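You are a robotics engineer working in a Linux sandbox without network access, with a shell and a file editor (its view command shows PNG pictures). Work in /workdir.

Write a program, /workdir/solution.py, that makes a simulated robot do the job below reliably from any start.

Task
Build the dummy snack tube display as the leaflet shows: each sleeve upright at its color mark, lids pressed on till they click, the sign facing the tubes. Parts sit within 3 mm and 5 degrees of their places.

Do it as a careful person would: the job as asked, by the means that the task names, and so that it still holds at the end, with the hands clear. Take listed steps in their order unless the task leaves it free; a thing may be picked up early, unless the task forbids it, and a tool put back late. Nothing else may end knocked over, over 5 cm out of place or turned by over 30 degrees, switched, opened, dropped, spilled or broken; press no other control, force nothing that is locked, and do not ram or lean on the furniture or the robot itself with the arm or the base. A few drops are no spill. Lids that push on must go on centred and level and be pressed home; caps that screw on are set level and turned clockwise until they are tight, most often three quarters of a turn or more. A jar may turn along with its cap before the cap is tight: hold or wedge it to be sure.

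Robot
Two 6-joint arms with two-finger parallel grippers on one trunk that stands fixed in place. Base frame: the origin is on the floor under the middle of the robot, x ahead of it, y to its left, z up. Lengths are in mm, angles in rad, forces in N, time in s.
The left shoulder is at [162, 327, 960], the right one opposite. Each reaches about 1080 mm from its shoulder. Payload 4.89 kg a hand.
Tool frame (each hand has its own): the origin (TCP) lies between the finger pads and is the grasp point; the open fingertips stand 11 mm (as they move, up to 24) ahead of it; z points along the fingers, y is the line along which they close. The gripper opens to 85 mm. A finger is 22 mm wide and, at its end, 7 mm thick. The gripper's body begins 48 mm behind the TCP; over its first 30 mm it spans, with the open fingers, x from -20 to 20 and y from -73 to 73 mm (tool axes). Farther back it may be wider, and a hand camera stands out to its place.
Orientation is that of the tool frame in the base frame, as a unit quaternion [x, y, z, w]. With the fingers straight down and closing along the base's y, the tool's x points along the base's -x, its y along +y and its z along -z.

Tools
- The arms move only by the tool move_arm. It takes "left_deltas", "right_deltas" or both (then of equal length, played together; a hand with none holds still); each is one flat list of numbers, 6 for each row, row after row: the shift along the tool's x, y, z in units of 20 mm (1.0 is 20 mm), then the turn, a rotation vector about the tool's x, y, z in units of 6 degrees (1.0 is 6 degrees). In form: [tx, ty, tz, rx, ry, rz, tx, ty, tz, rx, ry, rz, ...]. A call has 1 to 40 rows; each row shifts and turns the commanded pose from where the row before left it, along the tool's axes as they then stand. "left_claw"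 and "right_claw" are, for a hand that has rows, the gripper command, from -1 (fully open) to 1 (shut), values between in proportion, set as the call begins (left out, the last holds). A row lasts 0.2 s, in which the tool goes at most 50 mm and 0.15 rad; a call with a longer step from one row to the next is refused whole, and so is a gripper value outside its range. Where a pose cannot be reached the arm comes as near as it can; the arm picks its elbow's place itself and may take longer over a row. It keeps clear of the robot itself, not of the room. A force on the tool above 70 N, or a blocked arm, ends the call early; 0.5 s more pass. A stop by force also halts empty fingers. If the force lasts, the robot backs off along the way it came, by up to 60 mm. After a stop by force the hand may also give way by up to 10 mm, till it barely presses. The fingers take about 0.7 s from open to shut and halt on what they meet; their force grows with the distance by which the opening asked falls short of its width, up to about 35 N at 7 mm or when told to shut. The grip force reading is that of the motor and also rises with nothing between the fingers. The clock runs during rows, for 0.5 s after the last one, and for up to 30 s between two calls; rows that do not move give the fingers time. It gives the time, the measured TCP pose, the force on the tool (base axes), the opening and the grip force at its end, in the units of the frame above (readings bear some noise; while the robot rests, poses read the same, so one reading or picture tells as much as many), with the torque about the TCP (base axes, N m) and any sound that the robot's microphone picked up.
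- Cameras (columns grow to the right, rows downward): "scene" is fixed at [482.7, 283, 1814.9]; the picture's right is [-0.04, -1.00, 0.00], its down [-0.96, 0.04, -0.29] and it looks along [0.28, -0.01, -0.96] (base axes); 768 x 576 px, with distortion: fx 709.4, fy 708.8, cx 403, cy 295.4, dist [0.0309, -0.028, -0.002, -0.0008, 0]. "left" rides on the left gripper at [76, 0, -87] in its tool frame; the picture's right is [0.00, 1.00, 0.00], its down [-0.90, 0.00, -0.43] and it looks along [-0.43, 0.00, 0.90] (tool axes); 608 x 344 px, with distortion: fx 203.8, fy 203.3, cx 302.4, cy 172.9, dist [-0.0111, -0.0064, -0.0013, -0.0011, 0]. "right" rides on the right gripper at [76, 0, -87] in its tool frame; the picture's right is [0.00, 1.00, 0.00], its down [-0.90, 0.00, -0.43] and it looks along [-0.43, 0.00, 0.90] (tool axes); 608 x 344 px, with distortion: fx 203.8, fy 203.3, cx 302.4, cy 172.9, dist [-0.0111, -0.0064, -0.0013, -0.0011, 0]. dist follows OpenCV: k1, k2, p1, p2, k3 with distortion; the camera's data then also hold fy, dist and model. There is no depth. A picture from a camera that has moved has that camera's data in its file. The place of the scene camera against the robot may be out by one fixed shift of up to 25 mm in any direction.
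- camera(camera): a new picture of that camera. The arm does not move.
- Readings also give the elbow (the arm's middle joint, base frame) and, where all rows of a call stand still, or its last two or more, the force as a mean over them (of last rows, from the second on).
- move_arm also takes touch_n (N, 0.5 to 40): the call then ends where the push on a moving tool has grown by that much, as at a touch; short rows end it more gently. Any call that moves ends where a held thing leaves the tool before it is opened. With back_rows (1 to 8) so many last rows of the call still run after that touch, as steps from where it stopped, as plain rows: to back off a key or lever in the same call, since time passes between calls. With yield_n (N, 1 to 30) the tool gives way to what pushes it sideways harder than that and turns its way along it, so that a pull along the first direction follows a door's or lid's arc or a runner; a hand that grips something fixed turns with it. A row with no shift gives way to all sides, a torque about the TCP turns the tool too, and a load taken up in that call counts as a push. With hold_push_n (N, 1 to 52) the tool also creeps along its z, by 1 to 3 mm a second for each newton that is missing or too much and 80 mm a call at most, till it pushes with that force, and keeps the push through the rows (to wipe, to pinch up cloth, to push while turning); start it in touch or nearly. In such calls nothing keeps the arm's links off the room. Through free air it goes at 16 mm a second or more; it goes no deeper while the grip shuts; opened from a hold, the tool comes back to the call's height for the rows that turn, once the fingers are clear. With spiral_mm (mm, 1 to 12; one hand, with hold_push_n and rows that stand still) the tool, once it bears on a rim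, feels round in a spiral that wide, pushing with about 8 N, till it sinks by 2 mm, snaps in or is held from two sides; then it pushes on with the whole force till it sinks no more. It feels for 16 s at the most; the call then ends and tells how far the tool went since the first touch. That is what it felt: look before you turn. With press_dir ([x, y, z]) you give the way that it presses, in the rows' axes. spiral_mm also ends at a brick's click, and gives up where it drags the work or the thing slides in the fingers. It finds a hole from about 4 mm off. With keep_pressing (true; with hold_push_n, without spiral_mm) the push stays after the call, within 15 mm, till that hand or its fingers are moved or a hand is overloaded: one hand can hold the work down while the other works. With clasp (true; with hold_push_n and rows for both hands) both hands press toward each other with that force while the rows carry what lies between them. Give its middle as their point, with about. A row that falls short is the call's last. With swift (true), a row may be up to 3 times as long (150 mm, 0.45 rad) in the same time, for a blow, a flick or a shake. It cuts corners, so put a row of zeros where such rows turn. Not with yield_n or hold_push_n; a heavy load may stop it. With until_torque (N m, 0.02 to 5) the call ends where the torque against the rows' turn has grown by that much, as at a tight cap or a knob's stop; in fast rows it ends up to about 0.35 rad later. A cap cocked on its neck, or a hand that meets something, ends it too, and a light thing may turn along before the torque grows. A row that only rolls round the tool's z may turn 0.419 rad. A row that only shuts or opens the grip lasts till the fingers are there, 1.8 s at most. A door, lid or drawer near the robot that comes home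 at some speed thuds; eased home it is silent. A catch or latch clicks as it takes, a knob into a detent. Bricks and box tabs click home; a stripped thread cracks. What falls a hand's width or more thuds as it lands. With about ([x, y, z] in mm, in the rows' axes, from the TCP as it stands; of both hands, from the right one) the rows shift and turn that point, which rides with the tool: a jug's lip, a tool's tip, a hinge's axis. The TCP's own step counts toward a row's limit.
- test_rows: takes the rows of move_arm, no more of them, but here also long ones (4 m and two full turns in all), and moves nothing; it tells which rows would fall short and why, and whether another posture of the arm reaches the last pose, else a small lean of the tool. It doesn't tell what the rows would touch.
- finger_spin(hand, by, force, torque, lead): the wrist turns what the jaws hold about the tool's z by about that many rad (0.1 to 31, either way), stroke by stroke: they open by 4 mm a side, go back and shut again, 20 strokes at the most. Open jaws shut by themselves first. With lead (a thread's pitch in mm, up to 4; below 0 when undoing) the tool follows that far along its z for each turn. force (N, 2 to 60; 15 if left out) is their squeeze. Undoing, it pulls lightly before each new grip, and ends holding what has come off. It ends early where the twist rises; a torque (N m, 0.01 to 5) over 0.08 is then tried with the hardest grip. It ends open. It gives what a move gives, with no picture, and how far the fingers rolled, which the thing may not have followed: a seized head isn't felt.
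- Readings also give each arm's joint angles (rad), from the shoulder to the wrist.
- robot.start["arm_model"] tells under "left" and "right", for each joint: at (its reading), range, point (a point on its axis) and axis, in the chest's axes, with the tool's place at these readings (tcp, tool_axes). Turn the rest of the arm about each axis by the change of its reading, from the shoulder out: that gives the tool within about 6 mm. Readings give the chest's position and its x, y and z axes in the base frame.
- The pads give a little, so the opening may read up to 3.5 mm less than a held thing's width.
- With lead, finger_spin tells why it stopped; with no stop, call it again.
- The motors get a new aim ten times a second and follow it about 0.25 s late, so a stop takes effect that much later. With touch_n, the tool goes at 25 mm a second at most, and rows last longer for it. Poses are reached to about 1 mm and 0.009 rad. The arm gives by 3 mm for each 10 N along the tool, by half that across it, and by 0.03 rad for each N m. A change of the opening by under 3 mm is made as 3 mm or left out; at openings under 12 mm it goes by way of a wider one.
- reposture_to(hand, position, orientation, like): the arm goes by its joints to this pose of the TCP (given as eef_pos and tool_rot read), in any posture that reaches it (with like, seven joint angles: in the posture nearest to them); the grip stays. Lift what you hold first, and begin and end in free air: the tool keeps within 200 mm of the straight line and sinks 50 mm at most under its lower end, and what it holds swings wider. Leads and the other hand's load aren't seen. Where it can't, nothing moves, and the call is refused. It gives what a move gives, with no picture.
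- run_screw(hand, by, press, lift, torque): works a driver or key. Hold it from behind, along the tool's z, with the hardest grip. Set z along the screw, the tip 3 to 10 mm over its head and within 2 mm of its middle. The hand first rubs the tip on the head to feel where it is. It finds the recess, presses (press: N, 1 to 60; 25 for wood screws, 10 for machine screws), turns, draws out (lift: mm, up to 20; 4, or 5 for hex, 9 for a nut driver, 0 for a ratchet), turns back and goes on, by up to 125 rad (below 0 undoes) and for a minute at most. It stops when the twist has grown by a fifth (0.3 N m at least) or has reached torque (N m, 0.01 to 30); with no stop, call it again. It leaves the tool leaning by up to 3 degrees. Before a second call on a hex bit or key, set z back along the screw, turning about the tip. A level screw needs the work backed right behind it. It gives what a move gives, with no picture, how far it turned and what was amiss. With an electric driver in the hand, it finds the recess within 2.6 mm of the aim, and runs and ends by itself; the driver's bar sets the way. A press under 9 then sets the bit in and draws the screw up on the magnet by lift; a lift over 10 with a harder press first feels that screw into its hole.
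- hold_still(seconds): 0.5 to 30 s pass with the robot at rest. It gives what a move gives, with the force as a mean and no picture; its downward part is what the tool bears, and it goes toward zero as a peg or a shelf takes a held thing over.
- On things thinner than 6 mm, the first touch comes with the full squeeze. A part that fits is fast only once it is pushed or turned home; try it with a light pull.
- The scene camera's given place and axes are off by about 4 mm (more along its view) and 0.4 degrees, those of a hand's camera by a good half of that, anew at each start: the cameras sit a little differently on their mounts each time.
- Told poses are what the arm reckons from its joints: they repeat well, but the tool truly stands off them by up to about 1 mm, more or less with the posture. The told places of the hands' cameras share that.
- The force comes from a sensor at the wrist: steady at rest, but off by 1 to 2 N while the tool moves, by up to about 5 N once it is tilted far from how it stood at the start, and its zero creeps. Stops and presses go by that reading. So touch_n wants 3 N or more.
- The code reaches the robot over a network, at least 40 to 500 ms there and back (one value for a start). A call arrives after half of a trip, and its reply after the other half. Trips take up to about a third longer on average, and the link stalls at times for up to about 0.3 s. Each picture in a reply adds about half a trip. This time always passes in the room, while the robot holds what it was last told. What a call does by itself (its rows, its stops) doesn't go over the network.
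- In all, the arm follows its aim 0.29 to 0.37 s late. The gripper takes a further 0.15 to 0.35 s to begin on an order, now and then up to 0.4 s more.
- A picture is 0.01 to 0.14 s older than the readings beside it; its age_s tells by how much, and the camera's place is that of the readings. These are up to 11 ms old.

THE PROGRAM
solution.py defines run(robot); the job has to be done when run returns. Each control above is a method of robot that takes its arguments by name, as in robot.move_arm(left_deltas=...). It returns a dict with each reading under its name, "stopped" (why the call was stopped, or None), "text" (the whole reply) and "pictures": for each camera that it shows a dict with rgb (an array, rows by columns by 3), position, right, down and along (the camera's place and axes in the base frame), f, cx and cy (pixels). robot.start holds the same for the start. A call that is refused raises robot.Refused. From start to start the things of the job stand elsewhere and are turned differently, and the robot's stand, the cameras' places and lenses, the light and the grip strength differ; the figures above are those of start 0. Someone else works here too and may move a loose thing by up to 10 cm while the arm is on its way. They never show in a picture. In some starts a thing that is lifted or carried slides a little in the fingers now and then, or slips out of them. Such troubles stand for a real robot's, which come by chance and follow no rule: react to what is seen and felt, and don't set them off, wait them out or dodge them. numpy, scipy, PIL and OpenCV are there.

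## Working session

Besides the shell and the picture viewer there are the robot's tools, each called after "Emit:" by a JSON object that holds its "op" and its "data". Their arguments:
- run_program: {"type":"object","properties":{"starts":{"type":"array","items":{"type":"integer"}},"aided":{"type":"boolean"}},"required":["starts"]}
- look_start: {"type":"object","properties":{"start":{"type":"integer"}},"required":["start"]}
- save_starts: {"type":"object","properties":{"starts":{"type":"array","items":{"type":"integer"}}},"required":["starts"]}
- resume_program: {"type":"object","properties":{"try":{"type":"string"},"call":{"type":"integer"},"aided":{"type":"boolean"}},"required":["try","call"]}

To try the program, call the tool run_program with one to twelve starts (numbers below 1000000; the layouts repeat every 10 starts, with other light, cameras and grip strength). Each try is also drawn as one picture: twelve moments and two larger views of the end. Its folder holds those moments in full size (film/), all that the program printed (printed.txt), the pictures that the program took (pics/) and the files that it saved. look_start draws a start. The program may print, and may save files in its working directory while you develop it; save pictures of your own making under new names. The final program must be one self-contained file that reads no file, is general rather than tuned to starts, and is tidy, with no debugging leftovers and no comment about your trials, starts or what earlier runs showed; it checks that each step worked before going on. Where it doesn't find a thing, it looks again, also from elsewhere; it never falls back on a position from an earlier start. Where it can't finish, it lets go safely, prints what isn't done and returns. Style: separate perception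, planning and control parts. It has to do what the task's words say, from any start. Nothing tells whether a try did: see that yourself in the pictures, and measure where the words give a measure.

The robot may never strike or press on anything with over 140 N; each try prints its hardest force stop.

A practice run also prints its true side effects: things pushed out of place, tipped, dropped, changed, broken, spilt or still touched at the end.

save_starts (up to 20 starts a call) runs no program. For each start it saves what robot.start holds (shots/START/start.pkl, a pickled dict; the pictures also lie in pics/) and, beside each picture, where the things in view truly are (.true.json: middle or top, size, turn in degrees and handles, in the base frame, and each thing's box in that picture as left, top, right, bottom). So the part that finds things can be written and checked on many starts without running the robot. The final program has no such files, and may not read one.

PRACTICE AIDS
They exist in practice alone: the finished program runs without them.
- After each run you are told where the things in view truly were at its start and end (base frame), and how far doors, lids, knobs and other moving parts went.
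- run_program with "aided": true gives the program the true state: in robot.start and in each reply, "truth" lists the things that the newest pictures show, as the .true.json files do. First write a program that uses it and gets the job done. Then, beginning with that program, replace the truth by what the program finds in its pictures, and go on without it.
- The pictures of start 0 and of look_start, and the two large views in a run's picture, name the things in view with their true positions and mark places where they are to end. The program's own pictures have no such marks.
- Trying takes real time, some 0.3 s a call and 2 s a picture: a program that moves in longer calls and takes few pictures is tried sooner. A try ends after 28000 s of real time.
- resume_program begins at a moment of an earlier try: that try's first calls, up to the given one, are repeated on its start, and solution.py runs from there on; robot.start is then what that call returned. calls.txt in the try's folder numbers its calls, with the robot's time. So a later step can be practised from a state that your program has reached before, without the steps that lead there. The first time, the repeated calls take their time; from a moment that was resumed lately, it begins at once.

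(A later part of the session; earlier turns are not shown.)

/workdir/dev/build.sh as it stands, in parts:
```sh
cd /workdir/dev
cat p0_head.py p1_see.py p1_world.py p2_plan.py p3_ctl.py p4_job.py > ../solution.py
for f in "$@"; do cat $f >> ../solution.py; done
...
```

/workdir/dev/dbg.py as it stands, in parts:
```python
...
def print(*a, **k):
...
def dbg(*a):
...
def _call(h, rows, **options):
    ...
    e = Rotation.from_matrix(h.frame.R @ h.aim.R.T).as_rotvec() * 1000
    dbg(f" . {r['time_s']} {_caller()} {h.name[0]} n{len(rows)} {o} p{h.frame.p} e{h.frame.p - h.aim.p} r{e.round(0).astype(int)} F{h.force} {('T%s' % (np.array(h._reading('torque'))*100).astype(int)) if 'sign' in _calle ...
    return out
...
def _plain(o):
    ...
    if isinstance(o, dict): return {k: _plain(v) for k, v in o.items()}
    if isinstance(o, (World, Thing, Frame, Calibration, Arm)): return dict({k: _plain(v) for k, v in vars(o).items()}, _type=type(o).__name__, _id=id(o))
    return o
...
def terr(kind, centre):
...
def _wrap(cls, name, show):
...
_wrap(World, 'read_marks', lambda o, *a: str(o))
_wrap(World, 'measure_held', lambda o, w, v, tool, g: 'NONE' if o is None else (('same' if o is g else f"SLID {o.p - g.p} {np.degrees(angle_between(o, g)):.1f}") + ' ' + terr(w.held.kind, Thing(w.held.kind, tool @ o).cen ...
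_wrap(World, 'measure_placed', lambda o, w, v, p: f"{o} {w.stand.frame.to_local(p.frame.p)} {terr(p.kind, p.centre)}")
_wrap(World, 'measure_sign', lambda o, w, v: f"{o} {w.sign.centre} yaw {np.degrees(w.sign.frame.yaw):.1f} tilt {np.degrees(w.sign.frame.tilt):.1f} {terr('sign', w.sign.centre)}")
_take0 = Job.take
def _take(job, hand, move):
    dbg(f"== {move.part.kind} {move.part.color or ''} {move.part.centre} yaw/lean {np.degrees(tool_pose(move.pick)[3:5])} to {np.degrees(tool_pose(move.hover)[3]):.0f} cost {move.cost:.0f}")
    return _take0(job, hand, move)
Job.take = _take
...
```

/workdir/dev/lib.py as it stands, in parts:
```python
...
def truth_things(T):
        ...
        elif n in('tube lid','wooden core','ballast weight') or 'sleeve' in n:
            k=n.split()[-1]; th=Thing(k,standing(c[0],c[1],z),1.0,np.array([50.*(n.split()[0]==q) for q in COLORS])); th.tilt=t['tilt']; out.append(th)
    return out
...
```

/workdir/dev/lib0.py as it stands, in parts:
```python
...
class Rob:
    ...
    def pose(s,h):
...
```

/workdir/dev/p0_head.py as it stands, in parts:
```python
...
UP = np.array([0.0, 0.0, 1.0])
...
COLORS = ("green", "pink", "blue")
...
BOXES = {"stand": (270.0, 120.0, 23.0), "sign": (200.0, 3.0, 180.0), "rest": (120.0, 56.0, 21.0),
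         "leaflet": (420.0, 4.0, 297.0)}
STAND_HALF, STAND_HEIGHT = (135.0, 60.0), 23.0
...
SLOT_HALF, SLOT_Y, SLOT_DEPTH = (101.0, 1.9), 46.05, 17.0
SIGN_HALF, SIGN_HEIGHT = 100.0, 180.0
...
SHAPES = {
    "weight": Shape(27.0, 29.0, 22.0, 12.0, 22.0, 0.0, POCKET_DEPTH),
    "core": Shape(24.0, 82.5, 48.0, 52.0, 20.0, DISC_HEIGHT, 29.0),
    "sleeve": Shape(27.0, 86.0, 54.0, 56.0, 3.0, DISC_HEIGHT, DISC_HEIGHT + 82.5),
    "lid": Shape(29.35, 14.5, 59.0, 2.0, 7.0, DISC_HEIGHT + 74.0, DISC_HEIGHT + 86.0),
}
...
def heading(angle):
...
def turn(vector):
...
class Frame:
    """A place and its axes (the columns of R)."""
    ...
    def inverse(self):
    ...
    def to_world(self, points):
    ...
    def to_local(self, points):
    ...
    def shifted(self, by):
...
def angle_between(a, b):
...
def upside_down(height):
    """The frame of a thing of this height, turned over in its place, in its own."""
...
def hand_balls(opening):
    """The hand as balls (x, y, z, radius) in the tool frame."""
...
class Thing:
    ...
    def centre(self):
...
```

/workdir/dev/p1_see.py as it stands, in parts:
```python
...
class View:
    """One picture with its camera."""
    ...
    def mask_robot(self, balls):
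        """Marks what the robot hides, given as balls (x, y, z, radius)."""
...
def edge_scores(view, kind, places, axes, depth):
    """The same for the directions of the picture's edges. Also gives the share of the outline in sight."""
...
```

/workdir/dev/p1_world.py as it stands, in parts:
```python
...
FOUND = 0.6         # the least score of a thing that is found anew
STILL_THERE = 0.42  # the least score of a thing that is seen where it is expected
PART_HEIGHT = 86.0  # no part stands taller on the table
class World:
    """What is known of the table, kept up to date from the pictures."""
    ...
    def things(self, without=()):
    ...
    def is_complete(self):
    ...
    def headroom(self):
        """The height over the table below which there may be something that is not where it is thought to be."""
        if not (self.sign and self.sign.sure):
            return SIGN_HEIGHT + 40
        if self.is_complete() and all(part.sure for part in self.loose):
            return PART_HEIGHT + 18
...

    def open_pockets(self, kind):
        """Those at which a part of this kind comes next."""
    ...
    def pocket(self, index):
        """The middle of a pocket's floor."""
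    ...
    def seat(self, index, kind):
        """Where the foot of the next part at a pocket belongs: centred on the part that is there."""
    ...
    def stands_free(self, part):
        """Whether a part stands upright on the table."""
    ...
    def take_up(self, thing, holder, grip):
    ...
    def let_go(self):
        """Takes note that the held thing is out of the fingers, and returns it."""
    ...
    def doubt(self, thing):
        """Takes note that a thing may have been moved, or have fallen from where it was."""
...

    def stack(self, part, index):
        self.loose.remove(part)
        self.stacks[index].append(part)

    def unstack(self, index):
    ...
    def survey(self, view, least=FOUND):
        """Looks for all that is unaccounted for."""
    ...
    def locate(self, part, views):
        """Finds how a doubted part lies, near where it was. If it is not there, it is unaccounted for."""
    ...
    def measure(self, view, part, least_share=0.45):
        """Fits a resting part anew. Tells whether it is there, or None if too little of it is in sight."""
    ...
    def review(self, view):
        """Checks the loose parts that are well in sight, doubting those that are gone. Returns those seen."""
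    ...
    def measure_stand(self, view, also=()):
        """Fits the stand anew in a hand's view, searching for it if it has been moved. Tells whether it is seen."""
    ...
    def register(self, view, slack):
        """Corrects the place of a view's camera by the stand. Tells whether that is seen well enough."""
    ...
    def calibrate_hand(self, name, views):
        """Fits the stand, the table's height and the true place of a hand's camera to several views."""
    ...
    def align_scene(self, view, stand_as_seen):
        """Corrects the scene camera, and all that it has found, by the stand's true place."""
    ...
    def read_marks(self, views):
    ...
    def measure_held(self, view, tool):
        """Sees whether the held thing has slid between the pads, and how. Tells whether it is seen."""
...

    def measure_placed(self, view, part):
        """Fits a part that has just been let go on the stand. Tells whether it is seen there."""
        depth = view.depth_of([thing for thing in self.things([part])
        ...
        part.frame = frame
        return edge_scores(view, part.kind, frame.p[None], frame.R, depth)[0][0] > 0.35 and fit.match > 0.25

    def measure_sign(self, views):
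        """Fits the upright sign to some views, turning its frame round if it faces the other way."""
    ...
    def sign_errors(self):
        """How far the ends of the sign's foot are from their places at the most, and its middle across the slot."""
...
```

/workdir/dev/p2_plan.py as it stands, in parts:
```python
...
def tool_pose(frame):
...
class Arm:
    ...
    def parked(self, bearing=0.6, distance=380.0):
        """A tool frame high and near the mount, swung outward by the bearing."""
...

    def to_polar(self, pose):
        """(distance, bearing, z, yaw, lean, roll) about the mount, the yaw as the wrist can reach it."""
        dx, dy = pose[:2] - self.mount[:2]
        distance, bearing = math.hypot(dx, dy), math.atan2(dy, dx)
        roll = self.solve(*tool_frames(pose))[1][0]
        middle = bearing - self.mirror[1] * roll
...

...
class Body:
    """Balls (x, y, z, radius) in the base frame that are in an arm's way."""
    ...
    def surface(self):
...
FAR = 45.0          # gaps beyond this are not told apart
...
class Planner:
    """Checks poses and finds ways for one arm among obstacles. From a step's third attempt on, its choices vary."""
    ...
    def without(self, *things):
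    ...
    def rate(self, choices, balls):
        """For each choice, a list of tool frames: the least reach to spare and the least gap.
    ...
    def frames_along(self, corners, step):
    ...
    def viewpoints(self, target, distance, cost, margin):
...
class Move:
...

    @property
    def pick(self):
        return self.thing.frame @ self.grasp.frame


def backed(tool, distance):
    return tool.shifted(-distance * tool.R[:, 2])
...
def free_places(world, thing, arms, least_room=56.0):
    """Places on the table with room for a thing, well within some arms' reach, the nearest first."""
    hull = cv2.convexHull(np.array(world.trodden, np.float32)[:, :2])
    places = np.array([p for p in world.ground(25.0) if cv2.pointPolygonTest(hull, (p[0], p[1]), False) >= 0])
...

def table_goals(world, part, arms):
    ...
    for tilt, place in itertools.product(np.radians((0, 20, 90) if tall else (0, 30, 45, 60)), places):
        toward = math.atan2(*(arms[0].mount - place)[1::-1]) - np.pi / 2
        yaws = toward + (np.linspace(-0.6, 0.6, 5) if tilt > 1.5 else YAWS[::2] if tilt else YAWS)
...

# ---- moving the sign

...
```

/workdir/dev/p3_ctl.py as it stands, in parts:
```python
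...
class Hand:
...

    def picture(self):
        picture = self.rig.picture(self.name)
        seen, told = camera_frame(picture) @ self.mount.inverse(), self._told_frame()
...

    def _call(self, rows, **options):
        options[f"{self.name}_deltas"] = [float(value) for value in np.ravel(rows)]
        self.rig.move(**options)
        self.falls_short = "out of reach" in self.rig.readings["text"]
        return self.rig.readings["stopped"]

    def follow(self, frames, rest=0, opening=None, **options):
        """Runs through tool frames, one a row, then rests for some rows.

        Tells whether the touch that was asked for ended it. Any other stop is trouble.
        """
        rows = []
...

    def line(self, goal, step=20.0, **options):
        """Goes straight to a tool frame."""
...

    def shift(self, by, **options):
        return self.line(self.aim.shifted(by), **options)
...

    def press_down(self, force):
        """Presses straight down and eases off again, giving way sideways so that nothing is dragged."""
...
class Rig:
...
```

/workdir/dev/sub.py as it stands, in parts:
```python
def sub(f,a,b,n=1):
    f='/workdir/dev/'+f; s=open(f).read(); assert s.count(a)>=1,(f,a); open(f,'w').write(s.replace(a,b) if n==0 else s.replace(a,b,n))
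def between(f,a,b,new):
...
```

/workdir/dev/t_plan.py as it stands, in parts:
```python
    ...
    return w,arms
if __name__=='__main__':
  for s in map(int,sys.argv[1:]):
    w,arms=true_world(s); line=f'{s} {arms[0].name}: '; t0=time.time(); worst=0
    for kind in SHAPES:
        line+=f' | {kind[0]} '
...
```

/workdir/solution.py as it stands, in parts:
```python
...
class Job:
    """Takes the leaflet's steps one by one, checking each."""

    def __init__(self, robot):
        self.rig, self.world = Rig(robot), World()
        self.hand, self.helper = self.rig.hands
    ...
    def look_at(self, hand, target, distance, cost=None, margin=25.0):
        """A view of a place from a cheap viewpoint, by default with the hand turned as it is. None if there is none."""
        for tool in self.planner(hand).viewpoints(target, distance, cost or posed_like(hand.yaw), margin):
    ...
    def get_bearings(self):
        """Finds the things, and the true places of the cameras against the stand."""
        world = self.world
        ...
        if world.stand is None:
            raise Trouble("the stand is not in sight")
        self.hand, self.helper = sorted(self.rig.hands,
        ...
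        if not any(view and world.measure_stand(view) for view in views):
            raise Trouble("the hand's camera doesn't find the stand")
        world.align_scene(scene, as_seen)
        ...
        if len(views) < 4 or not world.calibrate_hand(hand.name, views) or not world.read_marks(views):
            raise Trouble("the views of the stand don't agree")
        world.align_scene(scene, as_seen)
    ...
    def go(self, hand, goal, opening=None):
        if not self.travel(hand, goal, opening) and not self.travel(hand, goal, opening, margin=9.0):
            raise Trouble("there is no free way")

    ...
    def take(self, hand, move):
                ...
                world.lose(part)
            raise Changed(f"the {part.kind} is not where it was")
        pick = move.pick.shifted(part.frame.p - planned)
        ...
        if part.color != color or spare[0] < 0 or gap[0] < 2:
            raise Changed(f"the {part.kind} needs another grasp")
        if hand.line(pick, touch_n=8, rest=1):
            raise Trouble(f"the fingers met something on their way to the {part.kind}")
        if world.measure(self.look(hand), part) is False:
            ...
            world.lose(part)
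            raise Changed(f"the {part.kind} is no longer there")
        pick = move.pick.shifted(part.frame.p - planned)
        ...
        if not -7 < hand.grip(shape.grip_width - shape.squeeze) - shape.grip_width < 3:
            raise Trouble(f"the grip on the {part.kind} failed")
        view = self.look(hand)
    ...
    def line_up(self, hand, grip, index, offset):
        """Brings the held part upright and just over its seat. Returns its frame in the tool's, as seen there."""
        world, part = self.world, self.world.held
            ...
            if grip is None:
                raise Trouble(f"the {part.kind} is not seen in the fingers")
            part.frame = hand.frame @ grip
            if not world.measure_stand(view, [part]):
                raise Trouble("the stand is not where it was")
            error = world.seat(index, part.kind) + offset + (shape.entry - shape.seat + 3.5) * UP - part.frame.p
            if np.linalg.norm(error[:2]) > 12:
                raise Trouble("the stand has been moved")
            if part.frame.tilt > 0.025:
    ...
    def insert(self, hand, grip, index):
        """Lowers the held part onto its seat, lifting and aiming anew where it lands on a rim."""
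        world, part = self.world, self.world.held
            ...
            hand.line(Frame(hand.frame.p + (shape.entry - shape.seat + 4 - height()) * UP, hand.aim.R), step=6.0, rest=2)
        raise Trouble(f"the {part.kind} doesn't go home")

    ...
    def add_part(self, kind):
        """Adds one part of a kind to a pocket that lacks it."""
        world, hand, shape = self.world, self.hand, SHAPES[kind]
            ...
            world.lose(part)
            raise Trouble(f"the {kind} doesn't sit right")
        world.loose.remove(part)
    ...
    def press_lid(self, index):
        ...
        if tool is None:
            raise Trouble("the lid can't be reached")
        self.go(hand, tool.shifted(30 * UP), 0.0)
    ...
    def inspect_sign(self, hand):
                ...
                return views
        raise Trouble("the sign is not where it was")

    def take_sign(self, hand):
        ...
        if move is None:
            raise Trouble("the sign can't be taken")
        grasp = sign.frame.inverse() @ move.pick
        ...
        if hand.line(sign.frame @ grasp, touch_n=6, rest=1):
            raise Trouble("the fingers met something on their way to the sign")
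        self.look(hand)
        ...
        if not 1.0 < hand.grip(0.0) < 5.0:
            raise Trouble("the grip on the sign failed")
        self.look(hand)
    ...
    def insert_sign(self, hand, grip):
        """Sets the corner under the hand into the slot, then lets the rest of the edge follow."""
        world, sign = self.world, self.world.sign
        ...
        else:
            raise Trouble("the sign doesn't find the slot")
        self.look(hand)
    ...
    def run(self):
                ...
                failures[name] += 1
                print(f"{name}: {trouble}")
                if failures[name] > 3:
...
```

```bash
cd /workdir/dev && cat > /tmp/edit2.py <<'EOF'
import sys; sys.path.insert(0,'/workdir/dev')
from sub import *
sub('p3_ctl.py', '''    def picture(self):
        picture = self.rig''', '''    @property
    def body(self):
        return self.arm.body(self.frame, self.opening)

    def picture(self):
        picture = self.rig''')
sub('p3_ctl.py', '''    @property
    def force(self):
        return np.array(self._reading("contact_force"), float)

''', '')
between('p3_ctl.py', '    def _call(', '    def follow(', '''    def _call(self, rows, **options):
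        """Why the call was stopped, if it was."""
        options[f"{self.name}_deltas"] = [float(value) for value in np.ravel(rows)]
        try:
            self.rig.move(**options)
        except self.rig.robot.Refused as refusal:
            return f"a move was refused: {refusal}"
        self.falls_short = "out of reach" in self.rig.readings["text"]
        return self.rig.readings["stopped"]

''')
between('p3_ctl.py', '    def line(', '    def shift(', '''    def line(self, *goals, step=20.0, **options):
        """Goes straight to one tool frame after the other."""
        frames = []
        for start, goal in zip((self.aim, *goals), goals):
            spin = Rotation.from_matrix(start.R.T @ goal.R).as_rotvec()
            count = max(1, math.ceil(max(np.linalg.norm(goal.p - start.p), 200 * np.linalg.norm(spin)) / step))
            frames += [Frame(start.p + share * (goal.p - start.p), start.R @ turn(share * spin))
                       for share in np.arange(1, count + 1) / count]
        return self.follow(frames, **options)

''')
sub('p3_ctl.py', '''    def press_down(''', '''    def back_off(self, distance=60.0):
        self.line(backed(self.aim, distance), step=15.0, rest=2)

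    def press_down(''')
EOF
python3 /tmp/edit2.py
cat > p4_job.py <<'EOF'


# ======================================================================================
# The job
# ======================================================================================

ATTEMPTS = 8
CALIBRATION_VIEWS = ((0.0, 0.0, 260), (0.0, 0.25, 215), (0.8, 0.0, 195), (1.6, 0.0, 240), (2.5, 0.0, 205),
                     (0.0, -0.4, 215), (-1.6, -0.4, 215), (-1.6, 0.0, 240))     # yaw, lean, distance
HOPS = [np.zeros(3)] * 2 + [radius * heading(angle) for radius, count in ((1.4, 6), (2.8, 8))
                            for angle in np.arange(count) * 2 * np.pi / count]
SIGN_HOPS = (0.0, 0.5, -0.5, 1.0, -1.0, 1.6, -1.6, 2.2, -2.2)      # across the slot
SIGN_BITE = 7.0     # how deep the sign's first corner goes before the rest follows


class Job:
    """Takes the leaflet's steps one by one, checking each.

    The arm that is nearer to the stand does the work; the other helps with what that one can't reach or see.
    """

    def __init__(self, robot):
        self.rig, self.world = Rig(robot), World()
        self.hand, self.helper = self.rig.hands
        self.grasp = None           # of the held thing
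        self.attempt = 0            # how often the present step has been tried before
        self.in_trouble = False
        self.snaps_before = 0       # as the newest part was taken
        self.pressed = set()        # the pockets whose lids are home
        self.sign_home = self.checked = False

    def other(self, hand):
        return self.helper if hand is self.hand else self.hand

    # ---- moving the empty hands

    def planner(self, hand):
        world, other = self.world, self.other(hand)
        obstacles = world.things() + [Body(other.body)] + [world.held] * (world.holder == other.name)
        return Planner(hand.arm, world, obstacles, self.attempt)

    def travel(self, hand, goal, opening=None, margin=20.0):
        """Takes a hand to a tool frame, over all loose parts. Tells whether there is a way."""
        planner = self.planner(hand)
        balls = np.vstack([hand_balls(width) for width in {hand.opening, hand.opening if opening is None else opening}])
        way = planner.way(hand.aim, goal, balls, margin, self.world.headroom())
        if way:
            hand.follow(planner.frames_along(way, 38.0), rest=2, opening=opening)
        return bool(way)

    def go(self, hand, goal, opening=None):
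        if not self.travel(hand, goal, opening) and not self.travel(hand, goal, opening, margin=9.0):
            raise Trouble("there is no free way")

    def park(self, hand, bearing=0.6):
        goal = hand.arm.parked(bearing)
        if np.linalg.norm(goal.p - hand.frame.p) > 20 and hand.name != self.world.holder:
            self.go(hand, goal, 85.0)

    def get_clear(self):
        """After trouble, opens a hand that is down among the things and draws it back."""
        for hand in self.rig.hands:
            gap = self.planner(hand).rate([[hand.frame]], hand_balls(hand.opening))[1][0]
            if gap < 15 and hand.name != self.world.holder:
                hand.grip(min(hand.opening + 14, 85))
                hand.back_off()
        self.in_trouble = False

    # ---- looking

    def look(self, hand):
        view = View(hand.picture(), self.world.cameras[hand.name])
        view.mask_robot(np.vstack([hand.frame.carry(hand_balls(hand.opening)), self.other(hand).body]))
        return view

    def look_from_above(self):
        view = View(self.rig.picture("scene"), self.world.cameras["scene"])
        view.mask_robot(np.vstack([hand.body for hand in self.rig.hands]))
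        return view

    def look_at(self, hand, target, distance, cost=None, margin=25.0):
        """A view of a place from a cheap viewpoint, by default with the hand turned as it is. None if there is none."""
        for farther in (0, 60, 130):
            for tool in self.planner(hand).viewpoints(target, distance + farther, cost or posed_like(hand.yaw), margin):
                if self.travel(hand, tool, margin=margin - 5):
                    return self.look(hand)
        return None

    def get_bearings(self):
        """Finds the things, and the true places of the cameras against the stand."""
        world = self.world = World()
        for bearing in np.roll((0.6, 1.1, 0.1), -self.attempt):
            for hand in self.rig.hands:
                self.park(hand, bearing)
            scene = self.look_from_above()
            world.survey(scene)
            if world.stand and world.sign:
                break
        if world.stand is None:
            raise Trouble("the stand is not in sight")
        self.hand, self.helper = sorted(self.rig.hands,
                                        key=lambda hand: np.linalg.norm(hand.arm.mount - world.stand.frame.p))
        self.park(self.helper)
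        hand, as_seen = self.hand, world.stand.frame.p
        outward = hand.arm.bearing(as_seen)
        views = (self.look_at(hand, as_seen, 330, posed_like(outward + yaw), FAR) for yaw in (0.0, 0.8, -0.8))
        if not any(view and world.measure_stand(view) for view in views):
            raise Trouble("the hand's camera doesn't find the stand")
        world.align_scene(scene, as_seen)
        as_seen = world.stand.frame.p
        views = [self.look_at(hand, as_seen + STAND_HEIGHT * UP, distance, posed_like(outward + hand.arm.mirror[1] * yaw, lean))
                 for yaw, lean, distance in CALIBRATION_VIEWS]
        views = list(filter(None, views))
        if len(views) < 4 or not world.calibrate_hand(hand.name, views):
            raise Trouble("the views of the stand don't agree")
        world.align_scene(scene, as_seen)
        for view in views:
            world.review(view)
            world.survey(view)
        if not world.read_marks(views):
            raise Trouble("the marks can't be read")

    def views_of_table(self):
        """Looks from above, then with the hands from more and more places."""
        for hand in self.rig.hands:
            self.park(hand, (0.6, 1.1, 0.1)[self.attempt % 3])
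        yield self.look_from_above()
        for target, turned in search_targets(self.world):
            for hand in (self.hand, self.helper):
                view = self.look_at(hand, target, 300, posed_like(hand.arm.bearing(target) + turned))
                self.park(self.helper)
                if view:
                    yield view
                    break

    def search(self):
        """Looks for what is unaccounted for. In the end, it makes do with poorer likenesses."""
        world, views = self.world, []
        for view in self.views_of_table():
            views.append(view)
            world.review(view)
            world.survey(view)
            if world.is_complete():
                return
        for view in views:
            world.survey(view, FAINT)
        if not world.is_complete():
            world.ruled_out.clear()
            raise Trouble("not all things are found")

    def examine(self, part):
        """Looks at a doubted part from three sides, and feels whether a lid lies on its back."""
        world = self.world
        place = np.r_[part.centre[:2], world.table_z + 25]
        for hand in (self.hand, self.helper):
            self.park(self.other(hand))
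            directions = [heading(hand.arm.bearing(place) + aside) - 1.2 * UP for aside in (0.0, 1.9, -1.9)]
            views = list(filter(None, (self.look_at(hand, place, 260, looking_along(hand.yaw, direction), 30.0)
                                       for direction in directions)))
            if len(views) > 1:
                break
        else:
            world.loose.remove(part)
            raise Trouble("its place can't be seen")
        if world.locate(part, views) and part.kind == "lid" and part in world.loose and world.stands_free(part):
            tool = plan_press(self.planner(hand), part.frame.to_world(SHAPES["lid"].height * UP))
            if tool and self.feel(hand, tool) < -5:
                part.frame = part.frame @ upside_down(SHAPES["lid"].height)
            hand.shift(35 * UP * bool(tool), step=12.0, rest=2)

    def feel(self, hand, tool):
        """Lowers the shut fingertips till they touch. Returns how far above this tool frame that is."""
        self.go(hand, tool.shifted(30 * UP), 0.0)
        self.look(hand)
        if not hand.line(tool.shifted(8 * UP), step=5.0, touch_n=4):
            hand.line(tool.shifted(-8 * UP), step=3.0, touch_n=4)
        return hand.frame.p[2] - tool.p[2]

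    # ---- handling a round part

    def take(self, hand, move):
        """Grips a part and carries it over its goal."""
        world, part, grasp, color = self.world, move.thing, move.grasp, move.thing.color
        self.park(self.other(hand))
        self.go(hand, look_pose(world, move.pick), move.opening)
        if part not in world.review(self.look(hand)) and not (part.sure and self.attempt > 1):
            world.doubt(part)
            raise Trouble(f"the {part.kind} is not where it was")
        ways_in = [move.pick, backed(move.pick, 20), backed(move.pick, 45)]
        spare, gap = self.planner(hand).without(part).rate([ways_in], hand_balls(move.opening))
        if part.color != color or spare[0] < 0 or gap[0] < 2:
            raise Trouble(f"the {part.kind} needs another grasp")
        part.sure = False
        if hand.line(backed(move.pick, 50), move.pick, touch_n=8, rest=1):
            raise Trouble(f"the fingers met something on their way to the {part.kind}")
        if world.measure(self.look(hand), part) is False:
            raise Trouble(f"the {part.kind} is no longer there")
        if np.linalg.norm(move.pick.p - hand.frame.p) > 1.2:
            hand.shift(move.pick.p - hand.frame.p, touch_n=8)
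        if not -7 < hand.grip(grasp.width - grasp.squeeze) - grasp.width < 3:
            raise Trouble(f"the grip on the {part.kind} failed")
        view = self.look(hand)
        part.frame = part.frame.shifted(-hand.frame.to_local(part.centre)[1] * hand.frame.R[:, 1])
        world.measure(view, part, least_share=0.25)
        part.sure, self.grasp, self.snaps_before = True, grasp, self.rig.snaps
        world.take_up(part, hand.name, hand.frame.inverse() @ part.frame)
        self.carry(hand, move.hover)

    def lift(self, hand):
        """The tool's frame once the held thing is clear, and the grasp as it now is."""
        world = self.world
        world.held.frame = hand.frame @ world.grip
        return (lift_pose(hand.arm, hand.aim, clear_height(world, world.held)),
                replace(self.grasp, frame=world.grip.inverse()))

    def carry(self, hand, hover):
        world, planner, (lift, grasp) = self.world, self.planner(hand), self.lift(hand)
        way = carrying_way(planner, world.held, grasp, lift, hover)
        if way is None:
            raise Trouble(f"there is no way for the {world.held.kind}")
        hand.line(lift, step=7.0)
        hand.follow(planner.frames_along(way, 22.0), rest=2)
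        world.held.frame = hand.frame @ world.grip

    def release(self, hand):
        self.world.let_go()
        hand.grip(self.grasp.width + 12)
        hand.back_off()

    def set_down(self, hand):
        """Lowers the held thing till it touches and lets go. How it comes to rest remains to be seen."""
        world, thing = self.world, self.world.held
        thing.frame = hand.frame @ world.grip
        hand.shift((world.table_z - 2 - thing.surface()[:, 2].min()) * UP, step=3.0, touch_n=4)
        thing.frame = hand.frame @ world.grip
        world.doubt(thing)
        self.release(hand)

    def holding_hand(self):
        return next(hand for hand in self.rig.hands if hand.name == self.world.holder)

    def put_aside(self):
        """Sets the held part down on the table, to be taken anew."""
        hand, (lift, grasp) = self.holding_hand(), self.lift(self.holding_hand())
        hover = plan_setting_down(self.planner(hand), self.world.held, grasp, lift)
        if hover is None:
            raise Trouble("there is no place for it")
        self.carry(hand, hover)
        self.set_down(hand)

    def relocate(self, part):
        """Leaves a part upright, or nearer to that, where the working arm can take it."""
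        for hand in (self.hand, self.helper):
            move = plan_relocation(self.planner(hand), part, self.hand.arm)
            if move:
                self.take(hand, move)
                self.world.measure_held(self.look(hand), hand.frame)
                return self.set_down(hand)
        self.world.doubt(part)
        raise Trouble(f"the {part.kind} can't be taken")

    def line_up(self, index, offset):
        """Brings the held part upright and just over its seat."""
        world, hand, part = self.world, self.hand, self.world.held
        shape = SHAPES[part.kind]
        for _ in range(5):
            view = self.look(hand)
            if not world.measure_held(view, hand.frame):
                if hand.grip(shape.grip_width - max(shape.squeeze, 10)) < shape.grip_width - 8:
                    raise Lost(f"the {part.kind} has left the fingers")
                raise Trouble(f"the {part.kind} is not seen in the fingers")
            if part.frame.tilt > 0.21:
                raise Trouble(f"the {part.kind} has turned in the fingers")
            if not world.measure_stand(view, [part]):
                raise Trouble("the stand is not where it was")
            error = world.seat(index, part.kind) + offset + (shape.entry - shape.seat + 3.5) * UP - part.frame.p
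            if np.linalg.norm(error[:2]) > 25:
                raise Trouble("the stand has been moved")
            if part.frame.tilt > 0.025:
                level = np.cross(part.frame.R[:, 2], UP)
                hand.line(hand.aim.turned(level, part.frame.p).shifted(error + 5 * UP), step=8.0, rest=2)
            elif np.linalg.norm(error[:2]) > 0.6 or abs(error[2]) > 2.5:
                hand.shift(error, step=6.0, rest=2)
            else:
                hand.aim = hand.aim.shifted(np.r_[error[:2], 0])
                return

    def insert(self, index):
        """Lowers the held part onto its seat, lifting and aiming anew where it lands on a rim."""
        world, hand, part = self.world, self.hand, self.world.held
        drop = SHAPES[part.kind].entry - SHAPES[part.kind].seat

        def height():
            return (hand.frame @ world.grip).p[2] - world.seat(index, part.kind)[2]

        for number, offset in enumerate(HOPS):
            self.line_up(index, offset)
            hand.shift(-(height() + 4) * UP, step=3.0 if drop < 30 else 4.5, touch_n=5)
            if height() > 2.5 and (part.kind == "lid" and number or part.kind == "sleeve" and height() < drop - 1.5):
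                hand.shift(-(height() + 6) * UP, step=3.0, touch_n=13)
            if height() < 2.5:
                part.frame = Frame(np.r_[(hand.frame @ world.grip).p[:2], world.seat(index, part.kind)[2]])
                return
            hand.line(Frame(hand.frame.p + (drop + 4 - height()) * UP, hand.aim.R), step=6.0, rest=2)
        raise Trouble(f"the {part.kind} doesn't go home")

    def add_part(self, kind):
        """Adds one part of a kind to a pocket that lacks it."""
        world, hand = self.world, self.hand
        parts = [part for part in world.loose if part.kind == kind]
        for part in parts:
            view = kind == "sleeve" and part.color is None and self.look_at(hand, part.centre, 210)
            if view:
                world.measure(view, part)
        plan = plan_seating(self.planner(hand), kind)
        if plan is None and not pairings(world, kind):
            for part in parts:
                world.doubt(part)
            raise Trouble("no sleeve shows the colour that is wanted")
        if plan is None:
            return self.relocate(parts[self.attempt % len(parts)])
        index, move = plan
        self.take(hand, move)
        self.insert(index)
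        part, part.sure = move.thing, False
        self.release(hand)
        view = self.look(hand)
        world.measure_stand(view, [part])
        if not world.measure_placed(view, part, index):
            raise Trouble(f"the {kind} doesn't sit right")
        world.stack(part, index)

    def press_lid(self, index):
        world, hand = self.world, self.hand
        tool = plan_press(self.planner(hand), world.stacks[index][-1].frame.p + SHAPES["lid"].height * UP)
        if tool is None:
            raise Trouble("the lid can't be reached")
        height = self.feel(hand, tool)
        for force in (30, 40, 50) if abs(height) < 4 else ():
            hand.press_down(force)
            if self.rig.snaps > self.snaps_before or force == 50 and self.attempt > 1:
                self.pressed.add(index)
                break
        hand.shift(35 * UP, step=12.0, rest=2)
        if index not in self.pressed:
            world.unstack(index)
            raise Trouble("the lid doesn't click home")

    # ---- handling the sign

    def inspect_sign(self, hand):
        """Measures the upright sign from both ends of its front, or as near to that as the arm gets."""
        world, sign, views = self.world, self.world.sign, []
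        for aside, across in ((-0.3, 0.6), (0.3, 0.6), (0.0, -0.6)):
            direction = sign.frame.R @ [aside, across, -0.8]
            view = self.look_at(hand, sign.centre, 290, looking_along(hand.yaw, direction), 35.0)
            if view and world.held and not views:
                world.measure_held(view, self.other(hand).frame)
            views += filter(None, [view])
            if len(views) >= 2 and world.measure_sign(views):
                return views
        if world.held is None:
            world.doubt(sign)
        raise Trouble("the sign is not where it was")

    def grip_sign(self, hand, move, views):
        world = self.world
        self.go(hand, look_pose(world, move.pick), move.opening)
        if not world.measure_sign(views + [self.look(hand)]):
            raise Trouble("the sign is not where it was")
        if hand.line(move.pick, touch_n=6, rest=1):
            raise Trouble("the fingers met something on their way to the sign")
        self.look(hand)
        hand.shift(move.pick.p - hand.frame.p, rest=1)
        if not 1.0 < hand.grip(0.0) < 5.0:
            raise Trouble("the grip on the sign failed")
        self.look(hand)
        if world.held:
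            self.release(self.other(hand))
        self.grasp = move.grasp
        world.take_up(world.sign, hand.name, between_pads(hand.frame.inverse() @ world.sign.frame))

    def fetch_sign(self):
        """Brings the sign over the slot, by way of the helper if the working arm can't reach it."""
        world, hand, helper = self.world, self.hand, self.helper
        if world.held is None and plan_sign(self.planner(hand)) is None:
            self.park(hand)
            views = self.inspect_sign(helper)
            move = plan_handover(self.planner(helper), self.planner(hand))
            if move is None:
                raise Trouble("the sign can't be taken")
            self.grip_sign(helper, move, views)
            self.carry(helper, move.hover)
        self.park(helper)
        views = self.inspect_sign(hand)
        move = plan_sign(self.planner(hand))
        if move is None:
            raise Trouble("the sign needs another grasp")
        self.grip_sign(hand, move, views)
        self.park(helper)
        self.carry(hand, move.hover)

    def measure_sign_in_hand(self):
        """The holding hand's camera sees the sign only edge-on, so the helper sees whether it has slid."""
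        world, helper, slot = self.world, self.helper, self.world.slot()
        front, back = (slot.R @ [0, side, -0.7] for side in (1, -1))
        view = self.look_at(helper, slot.p + 70 * UP, 340, looking_along(helper.yaw, front, back), 40.0)
        if view and world.register(view, 3.0) and world.measure_held(view, self.hand.frame):
            world.grip = between_pads(world.grip)

    def line_up_sign(self, corner, across):
        """Brings the sign's near corner just over the slot."""
        world, hand, sign = self.world, self.hand, self.world.sign
        for _ in range(4):
            view = self.look(hand)
            sign.frame = hand.frame @ world.grip
            if not world.measure_stand(view, [sign]):
                raise Trouble("the stand is not where it was")
            slot = world.slot()
            entry = sign_entry(slot, corner, 3.0).shifted(across * slot.R[:, 1])
            error = entry.to_world(corner) - sign.frame.to_world(corner)
            if np.linalg.norm(error) > 45:
                raise Trouble("the stand has been moved")
            if angle_between(entry, sign.frame) > 0.025:
                hand.line(entry.shifted(6 * UP) @ world.grip.inverse(), step=5.0, rest=2)
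            elif abs(error @ slot.R[:, 1]) > 0.4 or np.linalg.norm(error) > 1.5:
                hand.shift(error, step=5.0, rest=2)
            else:
                hand.aim = hand.aim.shifted(error * [1, 1, 0])
                return

    def insert_sign(self):
        """Sets the corner under the hand into the slot, then lets the rest of the edge follow."""
        world, hand, corner = self.world, self.hand, near_corner(self.world.grip.inverse())

        def held():
            world.sign.frame = hand.frame @ world.grip
            return world.sign.frame

        for number, across in enumerate(SIGN_HOPS):
            if number % 3 == 0:
                self.measure_sign_in_hand()
            self.line_up_sign(corner, across)
            slot = world.slot()
            hand.shift(-(3.0 + SIGN_BITE) * UP, step=1.0, touch_n=3)
            depth = SLOT_DEPTH - slot.to_local(held().to_world(corner))[2]
            if depth > SIGN_BITE - 2.5:
                break
            hand.shift((depth + 3.0) * UP, step=4.0, rest=2)
        else:
            raise Trouble("the sign doesn't find the slot")
        self.look(hand)
        error = corner * 1.005 + (SLOT_DEPTH - SIGN_BITE) * UP - slot.to_local(held().to_world(corner))
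        hand.shift(slot.R @ (error * [1, 0, 1]), step=2.0, touch_n=3)
        rise = math.asin(held().R[2, 0])
        hand.line(hand.aim.turned(rise * slot.R[:, 1], held().to_world(corner)), step=2.0, touch_n=3)
        hand.shift(-(SLOT_DEPTH - SIGN_BITE + 3) * UP, step=2.0, touch_n=4)
        self.look(hand)
        held()
        self.measure_sign_in_hand()
        if world.sign_errors()[0] > 3:
            raise Trouble("the sign doesn't go down the slot")

    def steady_sign(self):
        """The slot has play: if the sign leans in it, one finger slowly pushes it upright."""
        world, hand = self.world, self.hand
        grasp = plan_steadying(self.planner(hand))
        if grasp is None:
            raise Trouble("the sign can't be reached")
        upright, side = world.slot() @ grasp.frame, np.sign(world.sign_errors()[1]) * world.slot().R[:, 1]
        self.go(hand, backed(upright, 55), SIGN_OPENING)
        self.look(hand)
        if hand.line(upright, touch_n=6, rest=1):
            raise Trouble("the fingers met something on their way to the sign")
        self.look(hand)
        gap = (hand.opening - BOXES["sign"][1]) / 2
        hand.shift(upright.p - hand.frame.p - (gap - 10) * side, step=3.0)
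        hand.shift(-10 * side, step=0.5, rest=5)
        hand.shift(gap * side, step=3.0)
        hand.back_off(55.0)

    def add_sign(self):
        world, hand, sign = self.world, self.hand, self.world.sign
        if world.holder == hand.name:
            self.carry(hand, sign_entry(world.slot(), near_corner(world.grip.inverse()), HOVER) @ world.grip.inverse())
        elif world.held or world.sign_errors()[0] > 3:
            self.fetch_sign()
        else:
            self.steady_sign()
        if world.held:
            self.insert_sign()
            world.let_go()
            hand.grip(6.0)
            hand.grip(24.0)
            hand.back_off(50.0)
            self.park(self.helper)
        sign.error = 2.0
        self.inspect_sign(hand)
        foot, lean = world.sign_errors()
        self.sign_home = foot < 3 and abs(lean) < 2.2

    def find_sign(self):
        world = self.world
        world.rest = world.sign = None
        self.search()

    # ---- the whole

    def next_step(self):
        """The name and the action of what is to be done next, or None."""
        world = self.world
        if self.in_trouble:
            return "getting clear", self.get_clear
        if world.marks is None:
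            return "finding the stand", self.get_bearings
        if world.held and world.held.kind in SHAPES:
            return f"putting a {world.held.kind} aside", self.put_aside
        if world.held:
            return "setting up the sign", self.add_sign
        for part in world.loose:
            if not part.sure:
                return f"examining a {part.kind}", partial(self.examine, part)
        if not world.is_complete():
            return "finding all things", self.search
        if not world.sign.sure:
            return "finding the sign", self.find_sign
        for part in world.loose:
            if not world.stands_free(part):
                return f"setting a {part.kind} upright", partial(self.relocate, part)
        for index, stack in enumerate(world.stacks):
            if len(stack) == len(SHAPES) and index not in self.pressed:
                return "pressing a lid", partial(self.press_lid, index)
        for kind in SHAPES:
            if world.open_pockets(kind):
                return f"adding a {kind}", partial(self.add_part, kind)
        return None if self.sign_home else ("setting up the sign", self.add_sign)

    def undone(self):
        """What the display still lacks."""
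        lacks = [f"{list(SHAPES)[level]} {index + 1}" for level in range(len(SHAPES))
                 for index, stack in enumerate(self.world.stacks) if len(stack) <= level]
        lacks += [f"the press on lid {index + 1}" for index in range(3) if index not in self.pressed]
        return lacks + ["the sign"] * (not self.sign_home)

    def try_step(self, name, action):
        try:
            action()
        except Trouble as trouble:
            print(f"{name}: {trouble}")
            self.in_trouble = True
            if isinstance(trouble, Lost) and self.world.held:
                self.world.held.frame = self.holding_hand().frame @ self.world.grip
                self.world.doubt(self.world.let_go())

    def run(self):
        attempts = collections.Counter()
        while step := self.next_step():
            key = step[0], len(self.undone())
            self.attempt = attempts[key]
            attempts[key] += 1
            if self.attempt == ATTEMPTS * (3 if self.in_trouble else 1):
                break
            self.try_step(*step)
        if self.world.held:
            self.try_step("letting go", partial(self.set_down, self.holding_hand()))
        for hand in self.rig.hands:
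            self.try_step("parking", partial(self.park, hand))
        print(f"Not done: {', '.join(self.undone())}." if self.undone() else "The display is built.")


def run(robot):
    Job(robot).run()
EOF
cat > /tmp/edit3.py <<'EOF'
import sys; sys.path.insert(0,'/workdir/dev')
from sub import *
sub('p2_plan.py','''    def to_polar(self, pose):
        """(distance, bearing, z, yaw, lean, roll) about the mount, the yaw as the wrist can reach it."""
        dx, dy = pose[:2] - self.mount[:2]
        distance, bearing = math.hypot(dx, dy), math.atan2(dy, dx)
''','''    def bearing(self, place):
        return math.atan2(place[1] - self.mount[1], place[0] - self.mount[0])

    def to_polar(self, pose):
        """(distance, bearing, z, yaw, lean, roll) about the mount, the yaw as the wrist can reach it."""
        distance, bearing = math.dist(pose[:2], self.mount[:2]), self.bearing(pose)
''')
sub('p2_plan.py','toward = math.atan2(*(arms[0].mount - place)[1::-1]) - np.pi / 2','toward = arms[0].bearing(place) + np.pi / 2')
sub('p1_world.py','''STILL_THERE = 0.42 ''','''FAINT = 0.35        # the same, where nothing better is found
STILL_THERE = 0.42 ''')
sub('p1_world.py','''    def stack(self, part, index):
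''','''    def stack(self, part, index):
        part.sure = True
''')
sub('p1_world.py','''    def measure_placed(self, view, part):
        """Fits a part that has just been let go on the stand. Tells whether it is seen there."""''','''    def measure_placed(self, view, part, index):
        """Fits a part that has just been let go at a pocket. Tells whether it is seen in its place."""''')
sub('p1_world.py','''        return edge_scores(view, part.kind, frame.p[None], frame.R, depth)[0][0] > 0.35 and fit.match > 0.25
''','''        return (edge_scores(view, part.kind, frame.p[None], frame.R, depth)[0][0] > 0.35 and fit.match > 0.25
                and np.linalg.norm(frame.p - self.pocket(index) - SHAPES[part.kind].seat * UP) < 4.0)
''')
sub('p1_world.py','''        if not (self.sign and self.sign.sure):
            return SIGN_HEIGHT + 40
        if self.is_complete() and all(part.sure for part in self.loose):''','''        if not (self.sign and self.sign.sure):
            return SIGN_HEIGHT + 40
        if self.marks is None or self.is_complete() and all(part.sure for part in self.loose):''')
# dbg
sub('dbg.py',"F{h.force}","F{np.array(h._reading('contact_force'))}")
between('dbg.py',"_wrap(World, 'measure_held'","_wrap(World, 'measure_sign'",'''_held0 = World.measure_held
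def _held(w, v, tool):
    g = w.grip; o = _held0(w, v, tool)
    dbg(f"   measure_held {o} " + ('same' if w.grip is g else f"SLID {w.grip.p - g.p} {np.degrees(angle_between(w.grip, g)):.1f}") + ' ' + terr(w.held.kind, w.held.centre))
    return o
World.measure_held = _held
_wrap(World, 'measure_placed', lambda o, w, v, p, i: f"{o} {w.stand.frame.to_local(p.frame.p)} {terr(p.kind, p.centre)}")
_wrap(World, 'locate', lambda o, w, p, v: f"{o} n{len(v)} {p.kind} {p.color or ''} {p.centre} tilt {np.degrees(p.frame.tilt):.0f} {terr(p.kind, p.centre)}")
_wrap(World, 'register', lambda o, w, v, s: f"{o} {v.frame.p - v.told.p}")
_wrap(World, 'sign_errors', lambda o, w: f"{np.array(o)}")
''')
between('dbg.py','    dbg(f"== {move.part.kind}','    return _take0','''    dbg(f"== {hand.name} {move.thing.kind} {move.thing.color or ''} {move.thing.centre} yaw/lean {np.degrees(tool_pose(move.pick)[3:5])} to {move.hover.p} {np.degrees(tool_pose(move.hover)[3:5])} cost {move.cost:.0f}")
''')
sub('dbg.py','(World, Thing, Frame, Calibration, Arm)','(World, Thing, Frame, Calibration, Arm, Grasp)')
between('t_plan.py',"    for kind in SHAPES:",None,'''    w.marks=list(COLORS); PL=lambda a,b: Planner(a,w,w.things()+[Body(b.body(b.parked(),85.))])
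    for kind in SHAPES:
        line+=f' | {kind[0]} '
        for _ in range(3):
            t1=time.time(); plan=plan_seating(PL(*arms),kind); worst=max(worst,time.time()-t1)
            if plan is None:
                part,i=pairings(w,kind)[0]; line+=f'NONE({np.linalg.norm((part.frame.p-arms[0].mount)[:2]):.0f}) '
            else:
                i,m=plan; part=m.thing; line+=f'{np.degrees(tool_pose(m.pick)[4]):.0f}/{m.cost:.0f} '
            part.frame=Frame(w.seat(i,kind)); w.stack(part,i)
    m=plan_sign(PL(*arms)); h=''
    if m is None: h='handover'; m=plan_handover(PL(*arms[::-1]),PL(*arms))
    print(line,'| sign',h,m and (np.degrees(tool_pose(m.pick)[4]).round(),w.sign.frame.to_local(m.pick.p)[0].round(),round(m.cost)),f'{time.time()-t0:.0f}s worst {worst:.1f}')
    if h and m: print(m.hover.p,np.degrees(tool_pose(m.hover)[3:]))
''')
EOF
python3 /tmp/edit3.py && sh build.sh dbg.py && python3 t_plan.py 0 1 2 3 4 5 6 7 8 9
```

```text
Traceback (most recent call last):
  File "/workdir/dev/t_plan.py", line 25, in <module>
    t1=time.time(); plan=plan_seating(PL(*arms),kind); worst=max(worst,time.time()-t1)
                         ~~~~~~~~~~~~^^^^^^^^^^^^^^^^
  File "p2_plan", line 466, in plan_seating
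  File "p2_plan", line 428, in plan_move
  File "p2_plan", line 353, in look_pose
  File "p1_world", line 96, in headroom
ValueError: The truth value of an array with more than one element is ambiguous. Use a.any() or a.all()
```

```bash
cd /workdir/dev && sed -i 's/standing(c\[0\],c\[1\],z),1.0,np.array/standing(c[0],c[1],z),1.0,True,np.array/' lib.py && python3 t_plan.py 0 1 2 3 4 5 6 7 8 9
```

```text
0 left:  | w -0/23 -0/23 -0/23  | c -0/1 -0/0 -0/0  | s -0/3 -0/2 -0/0  | l -0/7 -20/21 -0/7  | sign  (np.float64(-10.0), np.float64(72.0), 6) 8s worst 1.0
1 left:  | w -12/27 -0/23 -12/33  | c -12/6 -0/0 -0/1  | s -0/3 -0/0 -0/9  | l -0/7 -12/13 -0/7  | sign  (np.float64(-20.0), np.float64(73.0), 10) 9s worst 0.9
2 left:  | w -12/27 -12/27 -0/23  | c -0/0 -12/10 -0/0  | s -0/1 -12/7 -0/0  | l -0/7 -0/7 -20/25  | sign  (np.float64(-0.0), np.float64(70.0), 6) 9s worst 1.0
3 left:  | w -0/23 -0/23 -0/23  | c -12/6 -12/7 -12/13  | s -0/1 -0/0 -0/0  | l -0/7 20/35 -0/7  | sign  (np.float64(-20.0), np.float64(73.0), 10) 8s worst 0.9Traceback (most recent call last):
  File "/workdir/dev/t_plan.py", line 32, in <module>
    if m is None: h='handover'; m=plan_handover(PL(*arms[::-1]),PL(*arms))
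                                  ~~~~~~~~~~~~~^^^^^^^^^^^^^^^^^^^^^^^^^^^
  File "p2_plan", line 612, in plan_handover
  File "p2_plan", line 474, in free_places
cv2.error: OpenCV(4.12.0) /io/opencv/modules/imgproc/src/convhull.cpp:143: error: (-215:Assertion failed) total >= 0 && (depth == CV_32F || depth == CV_32S) in function 'convexHull'
```

```bash
cd /workdir/dev && python3 - <<'EOF'
from sub import *
sub('p2_plan.py','cv2.convexHull(np.array(world.trodden, np.float32)[:, :2])','cv2.convexHull(np.array(world.trodden)[:, :2].astype(np.float32))')
EOF
python3 t_plan.py 4 5 6 7 8 9
```

```text
4 left:  | w -0/23 -0/23 -28/44  | c -0/0 -0/0 -0/1  | s -12/7 -0/0 -0/0  | l -0/7 -12/13 -0/7  | sign handover (np.float64(-0.0), np.float64(70.0), 21) 11s worst 0.9
[743. 107. 937.] [ 0. -0.  0.]
5 left:  | w -0/23 -12/28 -0/23  | c -0/3 -12/6 -0/2  | s -0/0 -0/0 -0/0  | l -0/7 -28/28 -0/7  | sign  (np.float64(-10.0), np.float64(72.0), 6) 8s worst 0.7
6 left:  | w -0/23 -12/27 -0/23  | c -0/0 -12/8 -0/4  | s -0/0 -0/0 -0/0  | l -12/13 -0/7 -0/8  | sign  (np.float64(-0.0), np.float64(70.0), 9) 8s worst 0.9
7 right:  | w -0/23 -0/23 42/76  | c -0/0 -0/0 -35/45  | s -0/3 -35/37 -0/0  | l -0/10 -0/7 -0/7  | sign  (np.float64(-0.0), np.float64(-70.0), 1) 35s worst 26.4
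8 right:  | w -0/23 -0/23 -0/23  | c -0/0 -12/10 -0/3  | s -0/1 -0/0 -28/20  | l -0/7 -0/7 -0/7  | sign  (np.float64(-0.0), np.float64(-70.0), 1) 8s worst 1.1
9 left:  | w -0/23 -12/27 -42/58  | c -0/0 -0/3 -0/0  | s -0/0 -0/0 -0/0  | l -0/7 -12/21 -0/7  | sign  (np.float64(-0.0), np.float64(70.0), 1) 8s worst 0.9
```

```bash
cd /workdir/dev && cat > /tmp/prof.py <<'EOF'
import sys,cProfile,pstats
sys.argv=['x','7']
src=open('/workdir/dev/t_plan.py').read().replace("if __name__=='__main__':","""_w0=Planner.way
def _w(p,start,goal,*a,**k):
    t=time.time(); o=_w0(p,start,goal,*a,**k)
    if time.time()-t>1: print('way',o and len(o),round(time.time()-t,1),start.p,np.degrees(tool_pose(start)[3:]),goal.p,np.degrees(tool_pose(goal)[3:]))
    return o
Planner.way=_w
if 1:""")
cProfile.run(src,'/tmp/p.out'); pstats.Stats('/tmp/p.out').sort_stats('tottime').print_stats(6)
EOF
python3 /tmp/prof.py | grep -v '^$' | cut -c1-200
```

```text
way None 1.4 [ 475.   -781.    796.26] [100.  -0.   0.] [ 847.24 -364.9   810.26] [100.  -0.   0.]
way None 1.4 [ 475.   -781.    796.26] [-70.  -0.   0.] [ 847.24 -364.9   810.26] [-70.  -0.   0.]
way None 1.4 [ 475.41 -783.34  798.01] [-80. -12.  -0.] [ 847.66 -367.24  812.01] [-80. -12.  -0.]
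way None 1.3 [ 472.62 -781.    798.01] [180. -12.   0.] [ 844.9  -365.31  812.01] [-170.  -12.    0.]
way None 1.4 [ 472.62 -781.    798.01] [ 0. 12.  0.] [ 844.86 -364.9   812.01] [ 0. 12.  0.]
way None 1.4 [ 473.18 -782.53  798.01] [40. 12. -0.] [ 845.42 -366.43  812.01] [40. 12.  0.]
way None 1.4 [ 471.03 -781.7   798.55] [-170.  -20.    0.] [ 843.27 -365.6   812.55] [-170.  -20.    0.]
way None 1.4 [ 472.41 -784.09  798.55] [-130.  -20.    0.] [ 844.65 -367.99  812.55] [-130.  -20.    0.]
way None 1.4 [ 470.97 -781.    798.55] [ 0. 20.  0.] [ 843.21 -364.9   812.55] [ 0. 20.  0.]
way None 1.4 [ 472.41 -784.09  798.55] [50. 20. -0.] [ 844.65 -367.99  812.55] [50. 20. -0.]
way None 1.3 [ 470.57 -784.71  798.58] [-140.  -28.    0.] [ 842.82 -368.61  812.58] [-140.  -28.    0.]
way None 1.4 [ 474.   -786.69  798.58] [-100.  -28.    0.] [ 846.24 -370.59  812.58] [-100.  -28.    0.]
way None 1.3 [ 470.57 -784.71  798.58] [40. 28. -0.] [ 842.82 -368.61  812.58] [40. 28. -0.]
way None 1.3 [ 474.   -786.69  798.58] [80. 28.  0.] [ 846.24 -370.59  812.58] [80. 28.  0.]
way None 1.3 [ 471.3  -787.41  798.18] [-120.  -35.    0.] [ 843.54 -371.31  812.18] [-120.  -35.    0.]
way None 1.3 [ 476.29 -788.29  798.18] [-80. -35.  -0.] [ 848.53 -372.19  812.18] [-80. -35.  -0.]
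way None 1.2 [ 471.3  -787.41  798.18] [60. 35.  0.] [ 843.54 -371.31  812.18] [60. 35.  0.]
way None 1.4 [ 476.29 -788.29  798.18] [100.  35.   0.] [ 848.53 -372.19  812.18] [100.  35.   0.]
way None 1.3 [ 471.86 -789.62  797.39] [-110.  -42.    0.] [ 844.11 -373.52  811.39] [-110.  -42.    0.]
way None 1.4 [ 478.14 -789.62  797.39] [-70. -42.   0.] [ 850.38 -373.52  811.39] [-70. -42.   0.]
way None 1.3 [ 471.86 -789.62  797.39] [70. 42.  0.] [ 844.11 -373.52  811.39] [70. 42.  0.]
7 right:  | w -0/23 -0/23 42/76  | c -0/0 -0/0 -35/45  | s -0/3 -35/37 -0/0  | l -0/10 -0/7 -0/7  | sign  (np.float64(-0.0), np.float64(-70.0), 1) 40s worst 30.4
Sat Dec 26 02:14:11 2026    /tmp/p.out
         18445288 function calls (18420336 primitive calls) in 40.447 seconds
   Ordered by: internal time
   List reduced from 2423 to 6 due to restriction <6>
   ncalls  tottime  percall  cumtime  percall filename:lineno(function)
  1075645    7.638    0.000    7.638    0.000 {method 'reduce' of 'numpy.ufunc' objects}
    10712    5.205    0.000   19.534    0.002 p2_plan:151(check)
       34    2.006    0.059   37.820    1.112 p2_plan:221(way)
    25727    1.800    0.000    6.552    0.000 p2_plan:54(solve)
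    10712    1.631    0.000    1.631    0.000 {built-in method numpy._core._multiarray_umath.c_einsum}
```

```bash
cd /workdir/dev && cat > /tmp/t.py <<'EOF'
__name__='x'
exec(open('/workdir/dev/t_plan.py').read())
w,arms=true_world(7)
for t in w.things(): print(t.kind,t.centre,round(np.degrees(t.frame.yaw)))
EOF
python3 /tmp/t.py
```

```text
stand [ 849.  -453.   751.5] -98
leaflet [1076.  -571.   869.6] -129
rest [ 510.  -690.   750.5] 137
sign [ 510. -690.  835.] 137
weight [ 751.  -673.   754.5] 0
core [ 608.   -425.    781.25] 0
sleeve [1053. -161.  783.] 0
weight [ 709.  -306.   754.5] 0
core [ 789.   -208.    781.25] 0
sleeve [ 938. -234.  783.] 0
weight [ 475.  -781.   754.5] 0
core [1079.   -256.    781.25] 0
sleeve [ 890. -134.  783.] 0
lid [ 542.   -522.    747.25] 0
lid [ 632.   -603.    747.25] 0
lid [ 786.   -767.    747.25] 0
```

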